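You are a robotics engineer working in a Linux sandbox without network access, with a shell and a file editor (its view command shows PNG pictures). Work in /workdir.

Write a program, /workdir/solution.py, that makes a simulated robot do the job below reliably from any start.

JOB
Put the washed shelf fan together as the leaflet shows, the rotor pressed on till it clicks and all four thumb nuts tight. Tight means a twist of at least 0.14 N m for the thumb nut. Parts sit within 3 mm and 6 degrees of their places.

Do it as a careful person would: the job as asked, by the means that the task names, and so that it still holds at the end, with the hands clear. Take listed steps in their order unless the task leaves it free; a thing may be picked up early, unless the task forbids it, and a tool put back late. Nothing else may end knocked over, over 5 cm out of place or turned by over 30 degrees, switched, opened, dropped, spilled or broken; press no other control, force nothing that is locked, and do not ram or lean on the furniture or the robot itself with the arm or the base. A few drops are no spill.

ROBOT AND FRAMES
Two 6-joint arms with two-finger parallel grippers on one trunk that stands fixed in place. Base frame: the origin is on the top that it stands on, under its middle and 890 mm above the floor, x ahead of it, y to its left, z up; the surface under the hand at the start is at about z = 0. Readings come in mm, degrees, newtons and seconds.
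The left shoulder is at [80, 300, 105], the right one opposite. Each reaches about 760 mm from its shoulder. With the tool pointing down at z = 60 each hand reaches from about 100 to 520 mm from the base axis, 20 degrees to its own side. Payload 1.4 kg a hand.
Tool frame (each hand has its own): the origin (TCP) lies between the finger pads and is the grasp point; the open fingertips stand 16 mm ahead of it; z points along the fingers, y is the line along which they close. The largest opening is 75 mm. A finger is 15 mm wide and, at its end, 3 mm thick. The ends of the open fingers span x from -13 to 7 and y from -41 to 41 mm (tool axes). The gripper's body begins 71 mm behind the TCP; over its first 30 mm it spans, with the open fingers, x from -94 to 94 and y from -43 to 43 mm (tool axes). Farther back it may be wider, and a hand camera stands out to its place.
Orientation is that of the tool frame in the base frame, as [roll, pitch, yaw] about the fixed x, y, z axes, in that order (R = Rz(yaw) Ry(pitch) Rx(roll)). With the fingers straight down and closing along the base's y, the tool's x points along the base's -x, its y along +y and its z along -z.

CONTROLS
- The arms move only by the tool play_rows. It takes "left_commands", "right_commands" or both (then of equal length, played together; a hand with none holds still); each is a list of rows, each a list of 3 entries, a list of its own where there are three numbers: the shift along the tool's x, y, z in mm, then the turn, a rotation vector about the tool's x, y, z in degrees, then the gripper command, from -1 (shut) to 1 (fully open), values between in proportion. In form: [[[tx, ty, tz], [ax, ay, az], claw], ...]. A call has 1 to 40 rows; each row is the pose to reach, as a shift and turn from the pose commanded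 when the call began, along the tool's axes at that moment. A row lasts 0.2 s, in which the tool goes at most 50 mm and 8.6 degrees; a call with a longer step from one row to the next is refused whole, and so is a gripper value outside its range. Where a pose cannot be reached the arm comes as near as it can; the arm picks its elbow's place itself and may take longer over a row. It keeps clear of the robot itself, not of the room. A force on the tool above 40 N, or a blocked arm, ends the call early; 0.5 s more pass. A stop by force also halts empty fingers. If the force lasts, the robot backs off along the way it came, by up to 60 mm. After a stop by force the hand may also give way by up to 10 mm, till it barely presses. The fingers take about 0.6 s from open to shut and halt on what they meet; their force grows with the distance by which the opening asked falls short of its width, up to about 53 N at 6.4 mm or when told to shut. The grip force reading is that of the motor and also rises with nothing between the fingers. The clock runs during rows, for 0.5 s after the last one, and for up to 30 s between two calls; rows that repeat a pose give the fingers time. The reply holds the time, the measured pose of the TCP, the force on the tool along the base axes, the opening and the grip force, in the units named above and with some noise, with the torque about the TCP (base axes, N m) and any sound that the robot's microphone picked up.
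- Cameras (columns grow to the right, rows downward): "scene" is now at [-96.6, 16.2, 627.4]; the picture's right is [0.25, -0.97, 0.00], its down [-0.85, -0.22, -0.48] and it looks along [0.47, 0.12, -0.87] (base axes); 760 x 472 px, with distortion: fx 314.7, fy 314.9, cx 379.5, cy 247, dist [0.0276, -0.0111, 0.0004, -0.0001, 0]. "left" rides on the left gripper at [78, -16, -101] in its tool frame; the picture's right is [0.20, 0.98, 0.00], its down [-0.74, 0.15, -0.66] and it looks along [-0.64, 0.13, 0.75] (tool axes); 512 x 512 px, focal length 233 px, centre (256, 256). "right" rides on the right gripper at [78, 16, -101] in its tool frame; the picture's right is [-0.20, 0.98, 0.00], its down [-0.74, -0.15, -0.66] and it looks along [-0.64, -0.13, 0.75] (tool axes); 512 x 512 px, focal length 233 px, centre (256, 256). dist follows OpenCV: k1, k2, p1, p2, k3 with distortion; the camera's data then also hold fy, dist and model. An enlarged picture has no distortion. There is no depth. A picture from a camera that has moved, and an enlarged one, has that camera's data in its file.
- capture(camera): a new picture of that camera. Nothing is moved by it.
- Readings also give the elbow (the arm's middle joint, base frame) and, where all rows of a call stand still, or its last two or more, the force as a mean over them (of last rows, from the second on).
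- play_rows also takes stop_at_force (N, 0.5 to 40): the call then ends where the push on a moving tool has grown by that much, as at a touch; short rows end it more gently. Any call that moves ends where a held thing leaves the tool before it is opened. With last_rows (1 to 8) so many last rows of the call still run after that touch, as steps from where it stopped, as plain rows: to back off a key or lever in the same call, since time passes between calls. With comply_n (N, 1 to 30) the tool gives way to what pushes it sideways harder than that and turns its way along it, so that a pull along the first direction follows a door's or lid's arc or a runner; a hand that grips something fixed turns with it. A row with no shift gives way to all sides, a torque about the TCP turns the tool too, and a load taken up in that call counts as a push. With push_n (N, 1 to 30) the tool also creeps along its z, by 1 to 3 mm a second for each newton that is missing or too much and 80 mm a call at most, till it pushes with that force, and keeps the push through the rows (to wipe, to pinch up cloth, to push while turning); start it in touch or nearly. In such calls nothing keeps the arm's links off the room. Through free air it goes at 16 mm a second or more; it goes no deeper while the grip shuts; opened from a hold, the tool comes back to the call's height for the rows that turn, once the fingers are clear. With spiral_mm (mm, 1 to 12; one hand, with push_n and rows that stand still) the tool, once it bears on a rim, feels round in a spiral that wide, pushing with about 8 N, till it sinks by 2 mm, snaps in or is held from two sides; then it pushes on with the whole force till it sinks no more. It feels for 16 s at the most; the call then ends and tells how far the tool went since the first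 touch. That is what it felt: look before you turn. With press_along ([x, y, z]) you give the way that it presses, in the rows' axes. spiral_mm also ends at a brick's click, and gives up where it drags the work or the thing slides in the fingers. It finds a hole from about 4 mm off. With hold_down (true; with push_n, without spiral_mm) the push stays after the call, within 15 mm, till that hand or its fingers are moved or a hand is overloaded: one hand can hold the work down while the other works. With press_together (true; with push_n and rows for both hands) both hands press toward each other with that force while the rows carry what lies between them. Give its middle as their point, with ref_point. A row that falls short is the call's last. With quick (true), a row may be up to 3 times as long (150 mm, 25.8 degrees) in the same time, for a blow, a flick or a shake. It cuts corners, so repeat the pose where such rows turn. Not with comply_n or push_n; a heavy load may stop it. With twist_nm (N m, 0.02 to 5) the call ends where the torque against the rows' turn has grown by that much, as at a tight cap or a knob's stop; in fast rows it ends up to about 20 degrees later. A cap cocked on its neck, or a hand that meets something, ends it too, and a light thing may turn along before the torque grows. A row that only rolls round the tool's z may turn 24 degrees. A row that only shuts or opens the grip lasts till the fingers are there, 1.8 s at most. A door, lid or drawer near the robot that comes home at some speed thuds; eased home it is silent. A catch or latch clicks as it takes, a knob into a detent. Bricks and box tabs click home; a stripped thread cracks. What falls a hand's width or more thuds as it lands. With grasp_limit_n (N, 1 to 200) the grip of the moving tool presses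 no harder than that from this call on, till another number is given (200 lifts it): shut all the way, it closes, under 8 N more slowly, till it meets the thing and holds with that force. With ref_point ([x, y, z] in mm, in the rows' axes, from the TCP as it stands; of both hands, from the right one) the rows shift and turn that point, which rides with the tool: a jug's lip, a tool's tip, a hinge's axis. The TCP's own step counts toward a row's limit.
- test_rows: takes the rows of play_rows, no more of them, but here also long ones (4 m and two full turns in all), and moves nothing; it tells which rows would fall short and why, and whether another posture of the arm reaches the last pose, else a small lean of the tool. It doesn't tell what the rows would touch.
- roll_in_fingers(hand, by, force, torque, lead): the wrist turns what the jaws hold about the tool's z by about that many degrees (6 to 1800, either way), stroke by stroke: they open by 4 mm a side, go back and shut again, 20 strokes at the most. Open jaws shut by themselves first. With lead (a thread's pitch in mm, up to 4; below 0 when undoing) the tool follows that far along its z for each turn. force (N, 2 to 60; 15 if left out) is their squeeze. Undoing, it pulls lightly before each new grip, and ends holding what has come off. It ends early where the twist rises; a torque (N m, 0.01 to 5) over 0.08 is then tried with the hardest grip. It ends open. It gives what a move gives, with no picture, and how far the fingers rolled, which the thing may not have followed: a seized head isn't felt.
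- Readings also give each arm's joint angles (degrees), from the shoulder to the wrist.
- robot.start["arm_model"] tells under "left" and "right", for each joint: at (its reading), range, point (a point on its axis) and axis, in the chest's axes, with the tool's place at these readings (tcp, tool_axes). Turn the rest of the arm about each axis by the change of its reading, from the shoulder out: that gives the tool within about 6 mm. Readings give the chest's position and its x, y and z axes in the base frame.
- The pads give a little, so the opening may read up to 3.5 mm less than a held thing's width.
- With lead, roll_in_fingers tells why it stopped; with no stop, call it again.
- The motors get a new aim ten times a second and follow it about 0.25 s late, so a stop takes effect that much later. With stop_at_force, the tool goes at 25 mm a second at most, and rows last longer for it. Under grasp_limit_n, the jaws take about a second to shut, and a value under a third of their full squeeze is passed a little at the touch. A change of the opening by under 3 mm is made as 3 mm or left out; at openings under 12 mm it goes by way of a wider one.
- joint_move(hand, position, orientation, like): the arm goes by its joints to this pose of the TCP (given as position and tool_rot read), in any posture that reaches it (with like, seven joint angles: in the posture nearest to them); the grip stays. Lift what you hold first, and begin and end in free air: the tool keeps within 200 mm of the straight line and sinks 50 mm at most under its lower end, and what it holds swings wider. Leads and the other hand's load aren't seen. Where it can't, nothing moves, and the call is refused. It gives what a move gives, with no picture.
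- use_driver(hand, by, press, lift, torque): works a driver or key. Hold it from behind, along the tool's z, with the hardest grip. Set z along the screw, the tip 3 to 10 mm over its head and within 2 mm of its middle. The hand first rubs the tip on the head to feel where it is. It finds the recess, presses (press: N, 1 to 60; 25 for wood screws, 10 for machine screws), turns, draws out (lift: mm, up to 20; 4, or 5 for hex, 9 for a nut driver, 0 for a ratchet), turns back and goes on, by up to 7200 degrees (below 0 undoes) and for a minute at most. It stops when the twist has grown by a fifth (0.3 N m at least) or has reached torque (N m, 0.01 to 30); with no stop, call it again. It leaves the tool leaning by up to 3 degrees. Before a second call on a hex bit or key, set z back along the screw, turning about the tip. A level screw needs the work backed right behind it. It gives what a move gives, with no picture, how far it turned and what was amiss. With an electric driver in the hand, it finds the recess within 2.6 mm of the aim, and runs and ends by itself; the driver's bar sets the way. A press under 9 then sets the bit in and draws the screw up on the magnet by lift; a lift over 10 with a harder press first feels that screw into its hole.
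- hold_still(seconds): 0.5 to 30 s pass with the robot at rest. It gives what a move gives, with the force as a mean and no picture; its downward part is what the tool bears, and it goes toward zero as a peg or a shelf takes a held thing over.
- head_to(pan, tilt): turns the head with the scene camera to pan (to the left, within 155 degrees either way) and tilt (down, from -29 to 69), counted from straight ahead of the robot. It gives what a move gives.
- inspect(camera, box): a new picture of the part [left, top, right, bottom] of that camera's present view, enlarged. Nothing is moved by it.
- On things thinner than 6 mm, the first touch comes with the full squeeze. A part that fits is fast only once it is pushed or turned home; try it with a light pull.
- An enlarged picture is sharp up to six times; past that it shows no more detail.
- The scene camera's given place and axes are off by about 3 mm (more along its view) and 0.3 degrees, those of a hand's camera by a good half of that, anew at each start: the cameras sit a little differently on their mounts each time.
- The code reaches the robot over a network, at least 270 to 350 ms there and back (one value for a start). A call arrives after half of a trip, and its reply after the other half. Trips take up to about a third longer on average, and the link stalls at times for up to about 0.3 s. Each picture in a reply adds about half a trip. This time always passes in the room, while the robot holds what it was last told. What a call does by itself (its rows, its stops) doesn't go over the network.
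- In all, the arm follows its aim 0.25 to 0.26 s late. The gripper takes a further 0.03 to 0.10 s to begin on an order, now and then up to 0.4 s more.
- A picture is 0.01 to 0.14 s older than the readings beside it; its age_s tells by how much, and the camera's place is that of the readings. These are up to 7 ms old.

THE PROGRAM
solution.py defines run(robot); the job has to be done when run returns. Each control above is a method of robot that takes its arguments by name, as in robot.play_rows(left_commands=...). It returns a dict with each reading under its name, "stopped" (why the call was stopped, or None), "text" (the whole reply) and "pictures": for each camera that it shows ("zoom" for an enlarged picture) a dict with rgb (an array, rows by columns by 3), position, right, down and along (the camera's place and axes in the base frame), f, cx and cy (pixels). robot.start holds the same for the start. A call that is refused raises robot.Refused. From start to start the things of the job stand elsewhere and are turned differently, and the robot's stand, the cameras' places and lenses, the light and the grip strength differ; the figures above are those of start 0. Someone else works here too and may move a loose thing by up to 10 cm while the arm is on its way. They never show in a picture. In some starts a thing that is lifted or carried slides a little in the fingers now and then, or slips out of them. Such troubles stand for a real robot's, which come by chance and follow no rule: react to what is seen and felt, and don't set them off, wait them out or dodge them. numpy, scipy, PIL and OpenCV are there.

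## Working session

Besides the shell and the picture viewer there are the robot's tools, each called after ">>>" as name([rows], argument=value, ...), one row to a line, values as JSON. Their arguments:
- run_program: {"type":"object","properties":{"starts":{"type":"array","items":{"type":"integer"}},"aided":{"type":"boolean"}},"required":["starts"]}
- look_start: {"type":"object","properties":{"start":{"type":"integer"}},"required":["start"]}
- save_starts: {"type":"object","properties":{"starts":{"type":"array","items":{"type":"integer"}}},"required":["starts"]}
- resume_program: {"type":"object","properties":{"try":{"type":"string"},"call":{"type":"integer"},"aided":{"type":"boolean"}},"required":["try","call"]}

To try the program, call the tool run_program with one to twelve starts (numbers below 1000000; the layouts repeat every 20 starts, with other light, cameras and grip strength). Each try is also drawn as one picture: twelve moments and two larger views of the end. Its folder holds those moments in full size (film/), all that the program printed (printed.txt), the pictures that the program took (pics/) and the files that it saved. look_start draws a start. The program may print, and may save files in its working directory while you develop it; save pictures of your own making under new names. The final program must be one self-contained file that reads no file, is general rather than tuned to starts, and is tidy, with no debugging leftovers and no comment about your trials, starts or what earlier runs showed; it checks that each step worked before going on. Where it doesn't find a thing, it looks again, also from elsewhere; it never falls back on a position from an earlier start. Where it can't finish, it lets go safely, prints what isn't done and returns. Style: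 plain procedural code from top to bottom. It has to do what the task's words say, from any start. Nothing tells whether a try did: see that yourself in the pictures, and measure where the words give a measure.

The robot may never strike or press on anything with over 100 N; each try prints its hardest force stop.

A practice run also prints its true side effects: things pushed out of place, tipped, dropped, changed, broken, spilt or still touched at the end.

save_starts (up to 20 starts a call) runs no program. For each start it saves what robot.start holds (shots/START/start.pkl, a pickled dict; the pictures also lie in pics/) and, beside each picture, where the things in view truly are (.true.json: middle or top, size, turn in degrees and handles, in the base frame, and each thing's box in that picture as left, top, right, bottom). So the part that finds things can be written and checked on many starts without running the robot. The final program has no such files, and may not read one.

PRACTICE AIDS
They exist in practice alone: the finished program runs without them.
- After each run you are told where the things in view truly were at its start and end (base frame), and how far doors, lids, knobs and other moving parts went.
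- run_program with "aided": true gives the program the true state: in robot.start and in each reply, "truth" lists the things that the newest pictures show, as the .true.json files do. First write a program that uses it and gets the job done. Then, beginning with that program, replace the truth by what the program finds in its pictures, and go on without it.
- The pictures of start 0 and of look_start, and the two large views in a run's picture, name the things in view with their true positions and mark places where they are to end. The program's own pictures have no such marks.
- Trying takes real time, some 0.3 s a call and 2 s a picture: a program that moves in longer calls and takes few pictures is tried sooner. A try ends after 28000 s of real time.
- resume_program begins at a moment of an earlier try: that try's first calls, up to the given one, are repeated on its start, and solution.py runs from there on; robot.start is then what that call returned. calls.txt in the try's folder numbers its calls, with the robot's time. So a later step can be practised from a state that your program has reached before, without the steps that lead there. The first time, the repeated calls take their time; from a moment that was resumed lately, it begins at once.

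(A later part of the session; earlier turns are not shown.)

```bash
cd /workdir/dev; cat p1_geom.py p2_shapes.py p3_fit.py
```

```text
from types import SimpleNamespace

import cv2
import numpy as np
from scipy.spatial.transform import Rotation

X, Y, Z = np.eye(3)
dbg = lambda *a: None  #dbg

# ---------------------------------------------------------------- poses (4 x 4, mm and degrees)


def unit(v):
    return v / np.maximum(np.linalg.norm(v, axis=-1, keepdims=True), 1e-9)


def rot(vector):
    return cv2.Rodrigues(np.radians(np.asarray(vector, float)))[0]


def rotvec(matrix):
    return Rotation.from_matrix(matrix[:3, :3]).as_rotvec(degrees=True)


def frame(position=(0, 0, 0), rotation=np.eye(3)):
    pose = np.eye(4)
    pose[:3, :3], pose[:3, 3] = rotation, position
    return pose


def inv(pose):
    return frame(-pose[:3, :3].T @ pose[:3, 3], pose[:3, :3].T)


def apply(pose, points):
    return np.asarray(points, float) @ pose[:3, :3].T + pose[:3, 3]


def twist(step):
    return frame(step[:3], rot(step[3:]))


def untwist(pose):
    return np.r_[pose[:3, 3], rotvec(pose)]


def shifted(pose, by):
    return frame(by) @ pose


def heading(vector):
    return np.degrees(np.arctan2(vector[1], vector[0]))


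def angle(a, b):
    return np.degrees(np.arccos(np.clip(unit(a) @ unit(b), -1, 1)))


def wrap(degrees, period=360):
    return (degrees + period / 2) % period - period / 2


def polar(radius, degrees, z=0.0):
    return np.array([radius * np.cos(np.radians(degrees)), radius * np.sin(np.radians(degrees)), z])


# ---------------------------------------------------------------- the parts' shapes
# A part's frame has its origin in the middle of its underside, z up. An edge point is a row of:
# place, tangent, outward direction, tone (how the inside differs from the outside), and the
# normals of the two faces that meet there.

ANY, DARK, LIGHT, BLUE, BRASS = range(5)
D = dict(a=60., zt=38., bore=56.9, n=68.9, nz=12., ly0=-18.1, ly1=42.1, lz0=14.9, lz1=33.9, disc=21., dz=4.5, sr=2.5,
         fa=59.85, fz=10.8, fb=10.3, fr=53.95, fw=2., fh=3.25, gk=15.8, gb=1.05, gz=14.55, ge=7.5, gh=3.2, gt=2., gr0=21.3, gr1=55.3, gwz=3., gw=.74, gs=1., gsz=1.,
         hub=21., nr=10.46, nh=2.72, nc=6.05, nch=.9, nf=9.53, nk=3.65,
         Ar=54., Aa=17.3, Az=19.5, Br=54., Bz=11.9, Cr=54., Ca=-17.2, Cz=4.4, Dr=36.8, Da=10.6, Dz=19.5, Er=36.8, Ea=-24.3, Ez=4.4, Fa=5.3, Fz=19.5, Ga=-29.9, Gz=4.4)


def edge_rows(places, tangents, face_a, face_b, tone, outward=None):
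    face_a, face_b = np.asarray(face_a, float), np.asarray(face_b, float)
    outward = face_a + face_b if outward is None else outward
    columns = np.broadcast_arrays(places, tangents, outward, face_a, face_b)
    return np.column_stack(list(columns) + [np.full(len(places), tone)])


def line(a, b, face_a, face_b, tone, step=3.0, outward=None):
    a, b = np.asarray(a, float), np.asarray(b, float)
    count = max(2, int(np.linalg.norm(b - a) / step))
    along = (np.arange(count) + 0.5)[:, None] / count
    return edge_rows(a + along * (b - a), unit(b - a), face_a, face_b, tone, outward)


def rim(centre, radius, up, tone, step=3.0, hole=False):
    """The edge between a cylinder's wall and its top (up = 1) or bottom (up = -1)."""
    turns = np.linspace(0, 2 * np.pi, max(12, int(2 * np.pi * radius / step)), endpoint=False)
    radial = np.column_stack([np.cos(turns), np.sin(turns), 0 * turns])
    return edge_rows(np.asarray(centre) + radius * radial, np.cross(Z, radial),
                     -radial if hole else radial, up * Z, tone)


def ring(centre, radius, tone, step):
    """A level circle that shows all round."""
    rows = rim(centre, radius, 1, tone, step)
    return edge_rows(rows[:, :3], rows[:, 3:6], Z, -Z, tone, rows[:, 9:12])


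def flanks(centre, radius, top, eye, tone, step=1.5):
    """The two outlines of an upright cylinder as seen from eye."""
    centre = np.asarray(centre, float)
    toward = eye - centre
    spread = np.degrees(np.arccos(min(1.0, radius / max(np.hypot(*toward[:2]), 1e-6))))
    rows = []
    for side in (-1, 1):
        out = polar(1, heading(toward) + side * spread)
        foot = centre + radius * out
        rows.append(line(foot, [foot[0], foot[1], top], unit(toward), -unit(toward), tone, step, out))
    return np.vstack(rows)


def repeated(rows, count):
    rows = np.vstack(rows)
    copies = []
    for k in range(count):
        copy = rows.copy()
        copy[:, :15] = (rows[:, :15].reshape(-1, 3) @ rot(Z * 360 * k / count).T).reshape(-1, 15)
        copies.append(copy)
    return np.vstack(copies)


def studs():
    return [np.array([x, y, 0.0]) for x in (-52.5, 52.5) for y in (-52.5, 52.5)]


def nest_edges(eye):
    n, nz = D['n'], D['nz']
    return repeated([line([n, -n, nz], [n, n, nz], X, Z, BLUE, 4), line([n, -n, 0], [n, n, 0], X, -Z, BLUE, 4)], 4)


def housing_edges(eye):
    a, zt, n, nz = D['a'], D['zt'], D['n'], D['nz']
    y0, y1, z0, z1 = D['ly0'], D['ly1'], D['lz0'], D['lz1']
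    label = [line([-a, y0, z], [-a, y1, z], -X, X, LIGHT, 3, out) for z, out in ((z0, -Z), (z1, Z))]
    label += [line([-a, y, z0], [-a, y, z1], -X, X, LIGHT, 3, out) for y, out in ((y0, -Y), (y1, Y))]
    side = [line([a, -48, zt], [a, 48, zt], X, Z, DARK)]
    return np.vstack([repeated(side, 4), rim([0, 0, zt], D['bore'], 1, DARK, hole=True),
                      rim([0, 0, 0], D['bore'], -1, DARK, hole=True),
                      rim([0, 0, D['dz']], D['disc'], 1, DARK), rim([0, 0, 0], D['disc'], -1, DARK)]
                     + label + [flanks(s + Z * (zt + 1), D['sr'], 61, eye, ANY, 3) for s in studs()])


def housing_solid(p):
    square, radius, z = np.abs(p[..., :2]).max(-1), np.hypot(p[..., 0], p[..., 1]), p[..., 2]
    return (((square < 60) & (radius > 56.5) & (z < 38)) | ((square > 60) & (square < 68.5) & (z < 12))
            | ((radius < 15) & (z < 22)))


def rotor_edges(eye):
    d = D
    outline = [polar(22, d['Fa'], d['Fz']), polar(d['Dr'], d['Da'], d['Dz']), polar(d['Ar'], d['Aa'], d['Az']), polar(d['Br'], 0, d['Bz']),
               polar(d['Cr'], d['Ca'], d['Cz']), polar(d['Er'], d['Ea'], d['Ez']), polar(22, d['Ga'], d['Gz'])]
    middle = np.mean(outline, axis=0)
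    vane = [line(a, b, Z, -Z, ANY, 3, unit((a + b) / 2 - middle)) for a, b in zip(outline, outline[1:])]
    return np.vstack([repeated(vane, 7), rim([0, 0, 29.3], D['hub'], 1, ANY, 2), flanks([0, 0, 20], D['hub'], 29, eye, ANY)])


def rotor_solid(p):
    return (np.hypot(p[..., 0], p[..., 1]) < 21) & (p[..., 2] > 0) & (p[..., 2] < 29.5)


def rotor_sweep(p):
    return rotor_solid(p) | ((np.hypot(p[..., 0], p[..., 1]) < 54) & (p[..., 2] > 6) & (p[..., 2] < 18))


def filter_edges(eye):
    a, z, r, w = D['fa'], D['fz'], D['fr'], D['fw']
    quarter = [line([a, -a, z], [a, a, z], X, Z, BLUE), line([a, -a, 0], [a, a, 0], X, -Z, BLUE),
               line([4, w, D['fb']], [r - 3, w, D['fb']], Y, Z, BLUE), line([4, -w, D['fb']], [r - 3, -w, D['fb']], -Y, Z, BLUE),
               rim([52.5, 52.5, z], D['fh'], 1, LIGHT, 1.5, hole=True)]
    holes = quarter[-1]
    holes[:, 9:12] = -Z
    return np.vstack([repeated(quarter, 4), rim([0, 0, z], r, 1, BLUE, hole=True)])


def filter_solid(p):
    return (np.abs(p[..., :2]).max(-1) < 60.3) & (p[..., 2] > 0) & (p[..., 2] < D['fz'] - .3)


def guard_edges(eye):
    d = D
    corner = np.array([52.5, 52.5, d['gt']])
    eyelet = [rim(corner, d['ge'], 1, ANY, 1.5), rim(corner, d['gh'], 1, ANY, 1.2, hole=True)]
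    rows = [repeated(eyelet, 4), rim([0, 0, d['gz'] - .5], d['gk'], 1, DARK, 1.5), rim([0, 0, d['gb']], d['gk'], -1, DARK, 1.5),
            flanks([0, 0, 2], d['gk'], 13, eye, DARK)]
    wires = [rim([0, 0, d['gwz']], r, 1, ANY, 9) for r in np.linspace(d['gr0'], d['gr1'], 6)[2:]]
    wires.append(repeated([line(polar(18, 45, d['gsz']), polar(65, 45, d['gsz']), Z, Z, ANY, 5)], 4))
    wires = np.vstack(wires)
    toward = unit(eye - wires[:, :3])
    across = unit(np.cross(wires[:, 3:6], toward))
    for side in (-1, 1):
        rows.append(edge_rows(wires[:, :3] + side * d['gw'] * across, wires[:, 3:6], toward, -toward, ANY, side * across))
    return np.vstack(rows)


def guard_solid(p):
    return (np.hypot(p[..., 0], p[..., 1]) < 15.5) & (p[..., 2] > 1) & (p[..., 2] < 14)


def nut_edges(eye):
    r, c = D['nr'], D['nch']
    rows = [rim([0, 0, 15 - c], r, 1, BRASS, 1.2), rim([0, 0, 4 + c], r, -1, BRASS, 1.2), flanks([0, 0, 5], r, 14, eye, BRASS, 1.2),
            flanks([0, 0, 0], D['nc'], 4, eye, ANY, 1.2)]
    if eye[2] > 25:
        rows += [ring(Z * 15, D['nf'], ANY, 2.0), ring(Z * 15, D['nh'], DARK, 0.6)]
    if eye[2] < -10:
        collar = np.vstack([ring(Z * z, D['nc'], ANY, 1.0) for z in (0, 4)])
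        rows += [ring(Z * 4, D['nf'], ANY, 2.0), ring(Z * 0, D['nk'], ANY, 0.8), collar[collar[:, 6:9] @ unit(eye) > 0.1]]
    if unit(eye)[2] > -0.7:
        rows.append(rim([0, 0, 0], D['nc'], -1, ANY, 1.2))
    return np.vstack(rows)


def nut_solid(p):
    radius, z = np.hypot(p[..., 0], p[..., 1]), p[..., 2]
    return (z > 0.2) & (z < 14.5) & (radius > 3) & (radius < np.where(z > 4.5, 10.0, 5.7))


FINGER = np.array([[5.96, 17.94, -36.87], [5.78, 7.5, -11.69], [5.69, 2.65, 15.43],
                   [5.05, 0.32, 16.04], [-6.14, 0.18, 15.76], [-29.14, 0.55, -11.93]])


def finger_edges(eye):
    """The finger on the +y side, its pad in the plane y = 0."""
    faces = [(X, Y), (X, Y), (X, Z), (-Y, Z), (-Y, unit(Z * 0.6 - X))]
    return np.vstack([line(a, b, *two, DARK, 1.5) for a, b, two in zip(FINGER, FINGER[1:], faces)])


def finger_solid(p):
    x, y, back = p[..., 0], p[..., 1], 16 - p[..., 2]
    return ((back > 0) & (back < 80) & (x < 5.8) & (x > -6 - 0.83 * back)
            & (y > 0.3) & (y < np.maximum(2.5 + 0.18 * back, 0.41 * back - 4)))


def fingers(width):
    """Where the two fingers are in the tool's frame; the second is the mirror image of the first."""
    return [("finger", frame(Y * side * width / 2, np.diag([1.0, side, 1.0]))) for side in (1, -1)]


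def hand_solid(width):
    """What the hand hides from its own camera, with a margin."""
    def solid(p):
        x, y, back = p[..., 0], np.abs(p[..., 1]) - width / 2, 17 - p[..., 2]
        finger = (x < 7) & (x > -7 - 0.83 * back) & (y > -1) & (y < np.maximum(3.5 + 0.18 * back, 0.41 * back - 3))
        return (back > 0) & (finger | ((back > 68) & (x < 10) & (y < 30)))
    return solid


EDGES = dict(nest=nest_edges, finger=finger_edges, housing=housing_edges, rotor=rotor_edges, filter=filter_edges, guard=guard_edges, nut=nut_edges)
SOLID = dict(nest=housing_solid, finger=finger_solid, housing=housing_solid, rotor=rotor_solid, filter=filter_solid, guard=guard_solid, nut=nut_solid)
HIDES = dict(SOLID, rotor=rotor_sweep)

# ---------------------------------------------------------------- fitting shapes to pictures


def make_view(picture):
    """A picture with its camera's pose, in the form that the fitting works on."""
    axes = np.column_stack([picture["right"], picture["down"], picture["along"]])
    rgb = np.asarray(picture["rgb"], np.float32)
    return dict(rgb=rgb, pose=frame(picture["position"], Rotation.from_matrix(axes).as_matrix()),
                f=picture["f"], centre=np.array([picture["cx"], picture["cy"]]) - 0.5,
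                size=np.array(rgb.shape[1::-1]))


def project(view, points):
    local = apply(inv(view["pose"]), points)
    return local[..., :2] / np.maximum(local[..., 2:], 1.0) * view["f"] + view["centre"]


def on_level(view, pixel, z):
    """The point at height z that shows at this pixel."""
    eye = view["pose"][:3, 3]
    ray = view["pose"][:3, :3] @ np.r_[(np.asarray(pixel) - view["centre"]) / view["f"], 1]
    return eye + ray * (z - eye[2]) / min(ray[2], -0.05)


def hidden(points, eye, solid, pose=np.eye(4)):
    reach = np.r_[1.5:12:1.5, 12:170:3.0][:, None]
    return solid(apply(inv(pose), points[:, None] + unit(eye - points)[:, None] * reach)).any(1)


def outline(view, kind, pose, covers=()):
    """The edge points of a part that show as outlines in this view, in the part's frame."""
    eye = apply(inv(pose), view["pose"][:3, 3])
    rows = EDGES[kind](eye)
    toward = unit(eye - rows[:, :3])
    facing = np.column_stack([np.sum(toward * rows[:, 9:12], 1), np.sum(toward * rows[:, 12:15], 1)])
    rows = rows[(facing.max(1) > 0.03) & (facing.min(1) < 0)]
    pixels = project(view, apply(pose, rows[:, :3]))
    rows = rows[np.all((pixels > 4) & (pixels < view["size"] - 5), 1)]
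    points = rows[:, :3] + 0.4 * unit(rows[:, 6:9])
    covered = hidden(points, eye, SOLID[kind])
    for solid, where in covers:
        covered |= hidden(points, eye, solid, inv(pose) @ where)
    return rows[~covered]


def group_outline(view, targets, pose, covers):
    """The outline of several parts, each given as (kind, pose within the group), in the group's frame."""
    rows = []
    for kind, place in targets:
        others = [(SOLID[k], pose @ p) for k, p in targets if k != kind]
        part = outline(view, kind, pose @ place, list(covers) + others)
        part[:, :3] = apply(place, part[:, :3])
        part[:, 3:9] = (part[:, 3:9].reshape(-1, 3) @ place[:3, :3].T).reshape(-1, 6)
        rows.append(part)
    return np.vstack(rows)


def edge_normals(view, pose, rows):
    """Where edge points fall in the picture, their outward normals there, and pixels per mm."""
    points = apply(pose, rows[:, :3])
    pixels = project(view, points)
    along = unit(project(view, apply(pose, rows[:, :3] + 0.1 * rows[:, 3:6])) - pixels)
    normals = along[:, ::-1] * [1, -1]
    outward = project(view, apply(pose, rows[:, :3] + 0.1 * rows[:, 6:9])) - pixels
    normals *= np.where(np.sum(normals * outward, 1) < 0, -1, 1)[:, None]
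    return pixels, normals, view["f"] / np.maximum((points - view["pose"][:3, 3]) @ view["pose"][:3, 2], 20)


def step_strength(inner, outer, tone):
    """How strongly the step from the inner to the outer colour is of the expected kind."""
    level = (inner + outer).mean(-1) / 2 + 30
    lighter = (outer - inner).mean(-1) / level
    warmth = [(c[..., 0] - c[..., 2]) / (c[..., 0] + c[..., 2] + 30) for c in (inner, outer)]
    size = np.linalg.norm(outer - inner, axis=-1) / 1.7 / level + np.abs(warmth[1] - warmth[0])
    agrees = np.select([tone == DARK, tone == LIGHT, tone == BLUE, tone == BRASS],
                       [lighter, -lighter, warmth[1] - warmth[0], warmth[0] - warmth[1]], size)
    return np.minimum(size, 3 * np.maximum(agrees, 0))


def find_edges(view, pixels, normals, tone, reach):
    """The three best steps across each edge point, as offsets along the normal, with strengths."""
    pitch = max(1.0, reach / 14)
    image = view["rgb"] if pitch < 1.5 else cv2.GaussianBlur(view["rgb"], (0, 0), pitch / 2)
    half = int(reach / pitch) + 3
    offsets = np.arange(-half, half + 1) * pitch
    profile = 0
    for slide in (-1.5, 0, 1.5):
        at = pixels[:, None] + normals[:, None] * offsets[:, None] + (normals[:, None, ::-1] * [1, -1]) * slide * pitch
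        at = at.astype(np.float32)
        profile = profile + cv2.remap(image, at[..., 0], at[..., 1], cv2.INTER_LINEAR, borderMode=cv2.BORDER_REPLICATE) / 3
    strength = step_strength(profile[:, :-2], profile[:, 2:], tone[:, None])
    before, here, after = strength[:, :-2], strength[:, 1:-1], strength[:, 2:]
    peaks = np.where((here >= before) & (here > after), here, 0)
    best = np.argsort(-peaks, 1)[:, :3]
    before, here, after, peaks = (np.take_along_axis(v, best, 1) for v in (before, here, after, peaks))
    between = np.clip((before - after) / (2 * (before - 2 * here + after) - 1e-9), -0.5, 0.5)
    return offsets[2:-2][best] + between * pitch, peaks


def fit(view, targets, pose, reaches=(4, 2, 1), slack=(10, 10, 10, 5, 5, 10), covers=()):
    """Move a rigid group of parts, each given as (kind, pose within the group), from pose onto its
    outlines. reaches are the search widths in mm, slack is how far the first pose may be off.
    Returns the pose and the share of the outline that was found in place."""
    first, share = pose, 0.0
    stiffness = 1 / np.square(slack)
    for reach in reaches:
        rows = group_outline(view, targets, pose, covers)
        if len(rows) < 15:
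            return pose, 0.0
        pixels, normals, scale = edge_normals(view, pose, rows)
        offsets, strengths = find_edges(view, pixels, normals, rows[:, 15], max(2.0, reach * np.median(scale)))
        trust = np.clip((strengths - 0.03) / 0.12, 0, 1) * np.sqrt(strengths / (strengths[:, :1] + 1e-9))
        finest = np.maximum(0.2, 0.5 / scale)
        for shrink in (0.8, 0.6, 0.45, 0.35, 0.25, 0.25):
            now = project(view, apply(pose, rows[:, :3]))
            gaps = (offsets - np.sum((now - pixels) * normals, 1)[:, None]) / scale[:, None]
            width = np.maximum(reach * shrink, finest)
            weights = trust / (1 + (gaps / width[:, None]) ** 2) ** 2
            choice = weights.argmax(1)[:, None]
            gap, weight = (np.take_along_axis(v, choice, 1)[:, 0] for v in (gaps, weights))
            slopes = np.column_stack([
                np.sum((project(view, apply(pose @ twist(0.01 * e), rows[:, :3])) - now) * normals, 1) / scale / 0.01
                for e in np.eye(6)])
            weight = weight / (2.5 * width) ** 2
            normal = slopes.T @ (slopes * weight[:, None]) + np.diag(stiffness)
            pull = slopes.T @ (weight * gap) - stiffness * untwist(inv(first) @ pose)
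            pose = pose @ twist(np.linalg.solve(normal, pull))
        share = float(np.mean(((np.abs(gaps) < 2 * finest[:, None]) * trust).max(1)))
        view["last"] = (rows, gaps, weights)  #dbg
    return pose, share


def edge_maps(view, shrink, tones):
    """For each tone and each of 16 directions, where a reduced picture has such an edge."""
    image = cv2.GaussianBlur(cv2.resize(view["rgb"], None, fx=shrink, fy=shrink, interpolation=cv2.INTER_AREA), (0, 0), 0.6)
    maps = {}
    steps = [[cv2.warpAffine(image, np.float32([[1, 0, s * d[0]], [0, 1, s * d[1]]]), image.shape[1::-1],
                             borderMode=cv2.BORDER_REPLICATE) for s in (1, -1)]
             for d in (polar(1, 22.5 * k) for k in range(16))]
    plain = [step_strength(*steps[k], np.array(ANY)) for k in range(8)]
    for tone in tones:
        for k in range(16):
            strength = plain[k % 8] if tone == ANY else step_strength(*steps[k], np.array(tone))
            clear = np.maximum(strength - 1.5 * plain[(k + 4) % 8], 0) / (strength + 0.08)
            maps[tone, k] = cv2.dilate(clear.astype(np.float32), np.ones((2, 2)))
    return maps


def search(view, targets, guesses, radius, grain=1.5, covers=(), keep=3):
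    """Slide each guessed pose over the picture by up to radius (mm). Returns the best poses."""
    scale = view["f"] / max(apply(inv(view["pose"]), guesses[0][:3, 3])[2], 30)
    shrink = min(1.0, 1 / (grain * scale))
    span = int(radius * scale * shrink) + 1
    maps, found = None, []
    for pose in guesses:
        rows = group_outline(view, targets, pose, covers)
        if len(rows) < 15:
            continue
        pixels, normals, _ = edge_normals(view, pose, rows)
        if maps is None:
            tones = np.unique(np.vstack([EDGES[kind](Z * 100) for kind, _ in targets])[:, 15]).astype(int)
            maps = {key: np.pad(m, span + 1) for key, m in edge_maps(view, shrink, tones).items()}
        cells = np.round((pixels + 0.5) * shrink).astype(int) + 1
        bins = np.round(np.degrees(np.arctan2(normals[:, 1], normals[:, 0])) / 22.5).astype(int) % 16
        score = sum(maps[int(tone), k][v:v + 2 * span + 1, u:u + 2 * span + 1]
                    for (u, v), k, tone in zip(cells, bins, rows[:, 15])) / (len(rows) + 20)
        for v, u in np.argwhere((score == cv2.dilate(score, np.ones((7, 7)))) & (score > 0.7 * score.max())):
            pixel = project(view, pose[:3, 3]) + (np.array([u, v]) - span) / shrink
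            found.append((score[v, u], frame(on_level(view, pixel, pose[2, 3]), pose[:3, :3])))
    return [pose for _, pose in sorted(found, key=lambda item: -item[0])[:keep]]


def locate(view, targets, guesses, radius, grain=1.5, covers=(), slack=(10, 10, 10, 5, 5, 10), keep=3):
    """The best fit to be had near any of the guessed poses, and its share."""
    fits = [fit(view, targets, pose, grain * np.array([3, 2, 1.2, 0.7, 0.5]), slack, covers)
            for pose in search(view, targets, guesses, radius, grain, covers, keep)]
    return max(fits, key=lambda item: item[1], default=(guesses[0], 0.0))
```

```bash
cd /workdir/dev; cat p4_arm.py p5_look.py
```

```text
# ---------------------------------------------------------------- the arms
# arm.q is what the motors read, arm.lag how far the command lies beyond that (friction, load),
# and arm.bias + arm.gap how far the real joints lie from the reading (offsets, backlash).

JOINTS = [0, 1, 3, 4, 5, 6]
FRICTION = np.array([0.23, 0.65, 0.25, 0.17, 0.22, 0.2])
BACKLASH = np.array([0.17, 0, 0, 0, 0, 0])
LIMIT_MARGIN = np.array([2, 2, 18, 2, 2, 2.0])


class Mishap(Exception):
    """A step didn't go as it should."""


def reading_pose(reply, hand):
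    turn = Rotation.from_euler("xyz", reply[hand + "_tool_rot"], degrees=True).as_matrix()
    return frame(reply[hand + "_position"], turn)


def make_arm(robot, hand):
    start = robot.start
    model, chest = start["arm_model"][hand], np.array(start["chest position"])
    arm = SimpleNamespace(
        robot=robot, hand=hand, at=np.array(model["at"])[JOINTS], limits=np.array(model["range"])[JOINTS],
        points=np.array(model["point"])[JOINTS] + chest, axes=unit(np.array(model["axis"])[JOINTS]),
        rest=frame(model["tcp"] + chest, Rotation.from_matrix(np.transpose(model["tool_axes"])).as_matrix()),
        bias=np.zeros(6), gap=np.zeros(6), lag=np.zeros(6), claw=1.0, held=None, heard="",
        parked=False, anchored=False, poor_views=[], mount_share=0.55)
    arm.q = arm.at
    arm.first_view = make_view(start["pictures"][hand])
    arm.mount = arm.given_mount = inv(reading_pose(start, hand)) @ arm.first_view["pose"]
    take_reading(arm, start)
    return arm


def kinematics(arm, q):
    """For rows of joint angles: the tool's poses and the Jacobians (per degree)."""
    q = np.atleast_2d(q)
    poses = np.tile(np.eye(4), (len(q), 1, 1))
    points, axes = np.empty((2, len(q), 6, 3))
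    for i, (point, axis) in enumerate(zip(arm.points, arm.axes)):
        points[:, i], axes[:, i] = poses[:, :3, :3] @ point + poses[:, :3, 3], poses[:, :3, :3] @ axis
        link = np.tile(np.eye(4), (len(q), 1, 1))
        link[:, :3, :3] = Rotation.from_rotvec(np.outer(q[:, i] - arm.at[i], axis), degrees=True).as_matrix()
        link[:, :3, 3] = point - link[:, :3, :3] @ point
        poses = poses @ link
    poses = poses @ arm.rest
    speeds = np.radians(np.cross(axes, poses[:, None, :3, 3] - points))
    return poses, np.concatenate([speeds, axes], 2).transpose(0, 2, 1)


def forward(arm, q):
    return kinematics(arm, q)[0][0]


def solve(arm, poses, q=None):
    """Joint angles for each of the poses, sought from q on, and whether they reach it."""
    poses = np.reshape(poses, (-1, 4, 4))
    if q is None:
        toward = poses[:, :3, 3] - arm.points[0]
        azimuth = np.degrees(np.arctan2(toward[:, 1], toward[:, 0]))
        facing = np.degrees(np.arctan2(-poses[:, 0, 1], poses[:, 1, 1]))
        q = np.tile([0, 20, 90, 60, 90, 0.0], (len(poses), 1))
        q[:, 0], q[:, 5] = azimuth * arm.axes[0, 2], wrap(facing - azimuth) * arm.axes[5, 2]
    q = np.array(np.broadcast_to(q, (len(poses), 6)), float)
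    for _ in range(20):
        now, jacobians = kinematics(arm, q)
        turns = Rotation.from_matrix(poses[:, :3, :3] @ now[:, :3, :3].transpose(0, 2, 1)).as_rotvec(degrees=True)
        errors = np.hstack([poses[:, :3, 3] - now[:, :3, 3], turns])
        if np.abs(errors).max() < 0.005:
            break
        across = jacobians.transpose(0, 2, 1)
        steps = np.linalg.solve(across @ jacobians + 1e-3 * np.eye(6), across @ errors[..., None])[..., 0]
        q += steps * np.minimum(1, 25 / (np.abs(steps).max(1, keepdims=True) + 1e-9))
    return q, np.abs(errors).max(1) < 0.1


def joint_room(arm, q):
    """How many degrees each joint is from the end of its usable range."""
    return np.minimum(q - arm.bias - arm.limits[:, 0], arm.limits[:, 1] - q + arm.bias) - LIMIT_MARGIN


def note_pose(arm, pose, seed):
    q = solve(arm, pose, seed)[0][0]
    arm.gap = np.clip(arm.gap - (q - arm.q), -BACKLASH, BACKLASH)
    arm.lag, arm.q = arm.lag - (q - arm.q), q


def take_reading(arm, reply):
    note_pose(arm, reading_pose(reply, arm.hand), np.array(reply[arm.hand + "_joint angles"])[JOINTS])
    arm.width = reply[arm.hand + "_width"]
    arm.force = np.array(reply[arm.hand + "_ft_force"])
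    arm.torque = np.array(reply[arm.hand + "_wrist_torque"])
    arm.heard += " ".join(line for line in reply.get("text", "").splitlines() if line.startswith("heard"))


def true_joints(arm):
    return arm.q + arm.bias + arm.gap


def tool(arm):
    return forward(arm, true_joints(arm))


def in_rows(arm, commands, pace):
    """The commands, with more put between those that lie farther apart than a row goes."""
    ends = np.array([arm.q + arm.lag] + list(commands))
    poses = kinematics(arm, ends)[0]
    rows = []
    for k in range(len(commands)):
        step = untwist(inv(poses[k]) @ poses[k + 1])
        count = int(max(np.linalg.norm(step[:3]) / 45, np.linalg.norm(step[3:]) / 8) / pace) + 1
        rows += list(np.linspace(ends[k], ends[k + 1], count + 1)[1:])
    return rows


def play(arm, commands, **options):
    """Send joint commands as rows."""
    commands = in_rows(arm, commands, 3 if options.get("quick") else 1)
    for first in range(0, len(commands), 40):
        part = np.array(commands[first:first + 40])
        start = inv(forward(arm, arm.q + arm.lag))
        steps = [untwist(start @ pose) for pose in kinematics(arm, part)[0]]
        rows = [[step[:3].tolist(), step[3:].tolist(), arm.claw] for step in steps]
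        reply = arm.robot.play_rows(**{arm.hand + "_commands": rows}, **options)
        take_reading(arm, reply)
        if reply["stopped"] or "out of reach" in reply["text"]:
            arm.lag = np.zeros(6)
            raise Mishap(reply["stopped"] or "a place is out of reach")
        arm.lag = part[-1] - arm.q


def set_claw(arm, opening):
    arm.claw = float(np.clip(opening / 37.5 - 1, -1, 1))


def follow(arm, path, free=True, opening=None, **options):
    """Lead the real joints along path, against friction and backlash; the fingers first go to the
    opening, if one is given. After a move in free air, part of what the joints fell short by is put
    down to a standing load and allowed for."""
    held, way, commands = true_joints(arm), np.zeros(6), []
    if opening is not None:
        set_claw(arm, opening)
        commands.append(arm.q + arm.lag)
    for q in list(path) + [path[-1]]:
        moving = np.abs(q - held) > 0.06
        way, held = np.where(moving, np.sign(q - held), way), np.where(moving, q, held)
        commands.append(held - arm.bias + np.where(way, way * (FRICTION + BACKLASH), -arm.gap))
    play(arm, commands, **options)
    if free:
        arm.lag = way * FRICTION + 0.6 * np.clip(arm.lag - way * FRICTION, -0.8, 0.8)


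def within_reach(arm, pose, q):
    """Joint angles for pose; where the arm can't take it, the fingers lean outward as far as needed."""
    across = np.cross(unit((pose[:3, 3] - arm.points[0]) * [1, 1, 0]), Z)
    for leans in ([0], range(1, 50)):
        found, reached = solve(arm, [frame(pose[:3, 3], rot(across * lean) @ pose[:3, :3]) for lean in leans], q)
        room = np.where(reached, np.minimum(joint_room(arm, found).min(1), 0), -np.inf)
        if room.max() == 0:
            break
    if not reached.any():
        raise Mishap("a place is out of reach")
    return found[room.argmax()] - np.minimum(joint_room(arm, found[room.argmax()]), 0) * np.sign(
        arm.limits.mean(1) - found[room.argmax()])


def straight(arm, start, goal, q, step):
    """Joint angles along the straight way from pose start (at q) to pose goal."""
    shift, turn = goal[:3, 3] - start[:3, 3], rotvec(goal[:3, :3] @ start[:3, :3].T)
    count = int(max(np.linalg.norm(shift) / step, np.linalg.norm(turn) / 6)) + 1
    path = []
    for part in np.arange(1, count + 1) / count:
        q = within_reach(arm, frame(start[:3, 3] + part * shift, rot(part * turn) @ start[:3, :3]), q)
        path.append(q)
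    return path


def swing(arm, start, goal):
    """Joint angles along the straight way in joint space, in steps that one row can make."""
    poses = kinematics(arm, np.linspace(start, goal, 9))[0]
    steps = np.array([untwist(inv(a) @ b) for a, b in zip(poses, poses[1:])])
    count = int(8 * max(np.linalg.norm(steps[:, :3], axis=1).max() / 40, np.linalg.norm(steps[:, 3:], axis=1).max() / 7)) + 1
    return list(np.linspace(start, goal, count + 1)[1:])


def move(arm, goal, step=10.0, **options):
    follow(arm, straight(arm, tool(arm), goal, true_joints(arm), step), **options)


def settle(arm, goal, within=0.7, tries=4):
    """Go to goal and correct till the readings agree with it."""
    for _ in range(tries):
        move(arm, goal)
        error = tool(arm)[:3, 3] - goal[:3, 3]
        dbg("      settle", error, rotvec(tool(arm) @ inv(goal)))  #dbg
        if np.hypot(*error[:2]) < within and abs(error[2]) < max(1.2, within):
            break


def sink(arm, pose, depth, step):
    """Go down by one more step, to depth below pose. Returns how far the hand stays above that."""
    goal = shifted(pose, -Z * depth)
    follow(arm, straight(arm, shifted(goal, Z * step), goal, true_joints(arm), 3), free=False)
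    return tool(arm)[2, 3] - goal[2, 3]


def ease_off(arm):
    follow(arm, [true_joints(arm)], free=False)


def touch_down(arm, pose, depths):
    """Go down in steps till something bears the hand or its load."""
    for depth in depths:
        short = sink(arm, pose, depth, 4)
        dbg("      touch", depth, round(short, 1), arm.force)  #dbg
        if short > 3:
            break
    ease_off(arm)


def grip(arm, opening):
    set_claw(arm, opening)
    play(arm, [arm.q + arm.lag] * 2, grasp_limit_n=200)


def lift(arm, by):
    move(arm, shifted(tool(arm), Z * by), 6)


def down(yaw, lean=0.0):
    """The tool pointing down and facing yaw, its fingers leaning forward by lean."""
    return rot(Z * yaw) @ rot(Y * (180 - lean))

# ---------------------------------------------------------------- looking with a hand's camera

HERE = np.eye(4)
RADIUS = dict(housing=100, rotor=56, filter=86, guard=83, nut=13)
HEIGHT = dict(housing=64, rotor=30, filter=11, guard=17, nut=15)
GRAIN = dict(housing=1.5, rotor=1.5, filter=1.5, guard=1.2, nut=0.6)


def bounds(kind, pose, extra=0.0):
    return apply(pose, [polar(RADIUS[kind] + extra, a, z) for a in range(0, 360, 45) for z in (0, HEIGHT[kind])])


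def zoom_box(view, points, least):
    """The box of the full picture that holds these points and has the picture's own shape."""
    pixels = np.clip(project(view, points), 0, view["size"])
    share = min(1.0, max(least, ((pixels.max(0) - pixels.min(0)) / view["size"]).max()))
    half = share * view["size"] / 2
    middle = np.clip((pixels.max(0) + pixels.min(0)) / 2, half, view["size"] - half)
    return np.round(np.r_[middle - half, middle + half]).astype(int).tolist()


def look(arm, points):
    """An enlarged picture of the hand's camera that shows these points."""
    lens = dict(arm.first_view, pose=tool(arm) @ arm.mount)
    view = make_view(arm.robot.inspect(camera=arm.hand, box=zoom_box(lens, points, 0.22))["pictures"]["zoom"])
    note_pose(arm, view["pose"] @ inv(arm.given_mount), arm.q)
    view["pose"] = tool(arm) @ arm.mount
    return view


def own_covers(arm):
    return [(hand_solid(arm.width), tool(arm))]


def fan_covers(job):
    """What the housing and the parts on it hide."""
    return [(housing_solid, job.housing)] + [(HIDES[kind], job.housing @ place) for kind, place in job.done]


def find_mount(arm, view):
    """Correct the camera's place on the hand by where it sees the open fingers."""
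    view["pose"] = tool(arm) @ arm.given_mount
    pose, share = locate(view, fingers(arm.width), [tool(arm)], 6, 0.6, slack=(2, 2, 2, 0.1, 0.1, 0.1))
    if share > arm.mount_share:
        arm.mount, arm.mount_share = inv(pose) @ view["pose"], share


def anchor(job, arm, radius, added=()):
    """Correct the arm's joint offsets by where its camera sees the fan, with any parts just added.
    The housing has play in its nest, so the nest only helps to find it. Returns whether it was seen."""
    view = look(arm, bounds("housing", job.housing, radius / 2))
    parts = job.done + list(added)
    targets = [("housing", HERE)] + [(kind, place) for kind, place in parts if kind in ("filter", "guard")]
    covers = own_covers(arm) + [(HIDES[kind], job.housing @ place) for kind, place in parts if kind in ("rotor", "nut")]
    if arm.held:
        covers.append((HIDES[arm.held.kind], tool(arm) @ arm.held.in_hand))
    pose, share = locate(view, targets + [("nest", HERE)], [job.housing], radius, covers=covers, slack=(10, 10, 10, 3, 3, 3))
    if share < 0.45:
        return False
    pose = fit(view, targets, pose, (1.5, 1, 0.7), (1.5, 1.5, 1, 0.4, 0.4, 1), covers)[0]
    q = true_joints(arm)
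    arm.bias = arm.bias + solve(arm, job.housing @ inv(pose) @ tool(arm), q)[0][0] - q
    dbg("   anchor", arm.hand, untwist(inv(job.housing) @ pose), "bias", arm.bias)  #dbg
    return True


def turned(pose, yaws):
    return [pose @ frame(rotation=rot(Z * yaw)) for yaw in yaws]


def see_held(arm):
    """Measure how the held part sits in the fingers, where it may have slid. Returns whether it was seen."""
    part = arm.held
    pose = tool(arm) @ part.in_hand
    view = look(arm, bounds(part.kind, pose, 6))
    slid = [tool(arm) @ frame(PINCH, rot(Y * pitch)) @ frame(-PINCH) @ part.in_hand for pitch in (-18, -9, 9, 18)]
    for guesses, radius in (([pose], 3), (turned(pose, range(-4, 5, 2)) + slid, 12)):
        found, share = locate(view, [(part.kind, HERE)], guesses, radius, GRAIN[part.kind], own_covers(arm), (3,) * 6)
        if share > 0.55:
            part.in_hand = inv(tool(arm)) @ found
            return True
    return False
```

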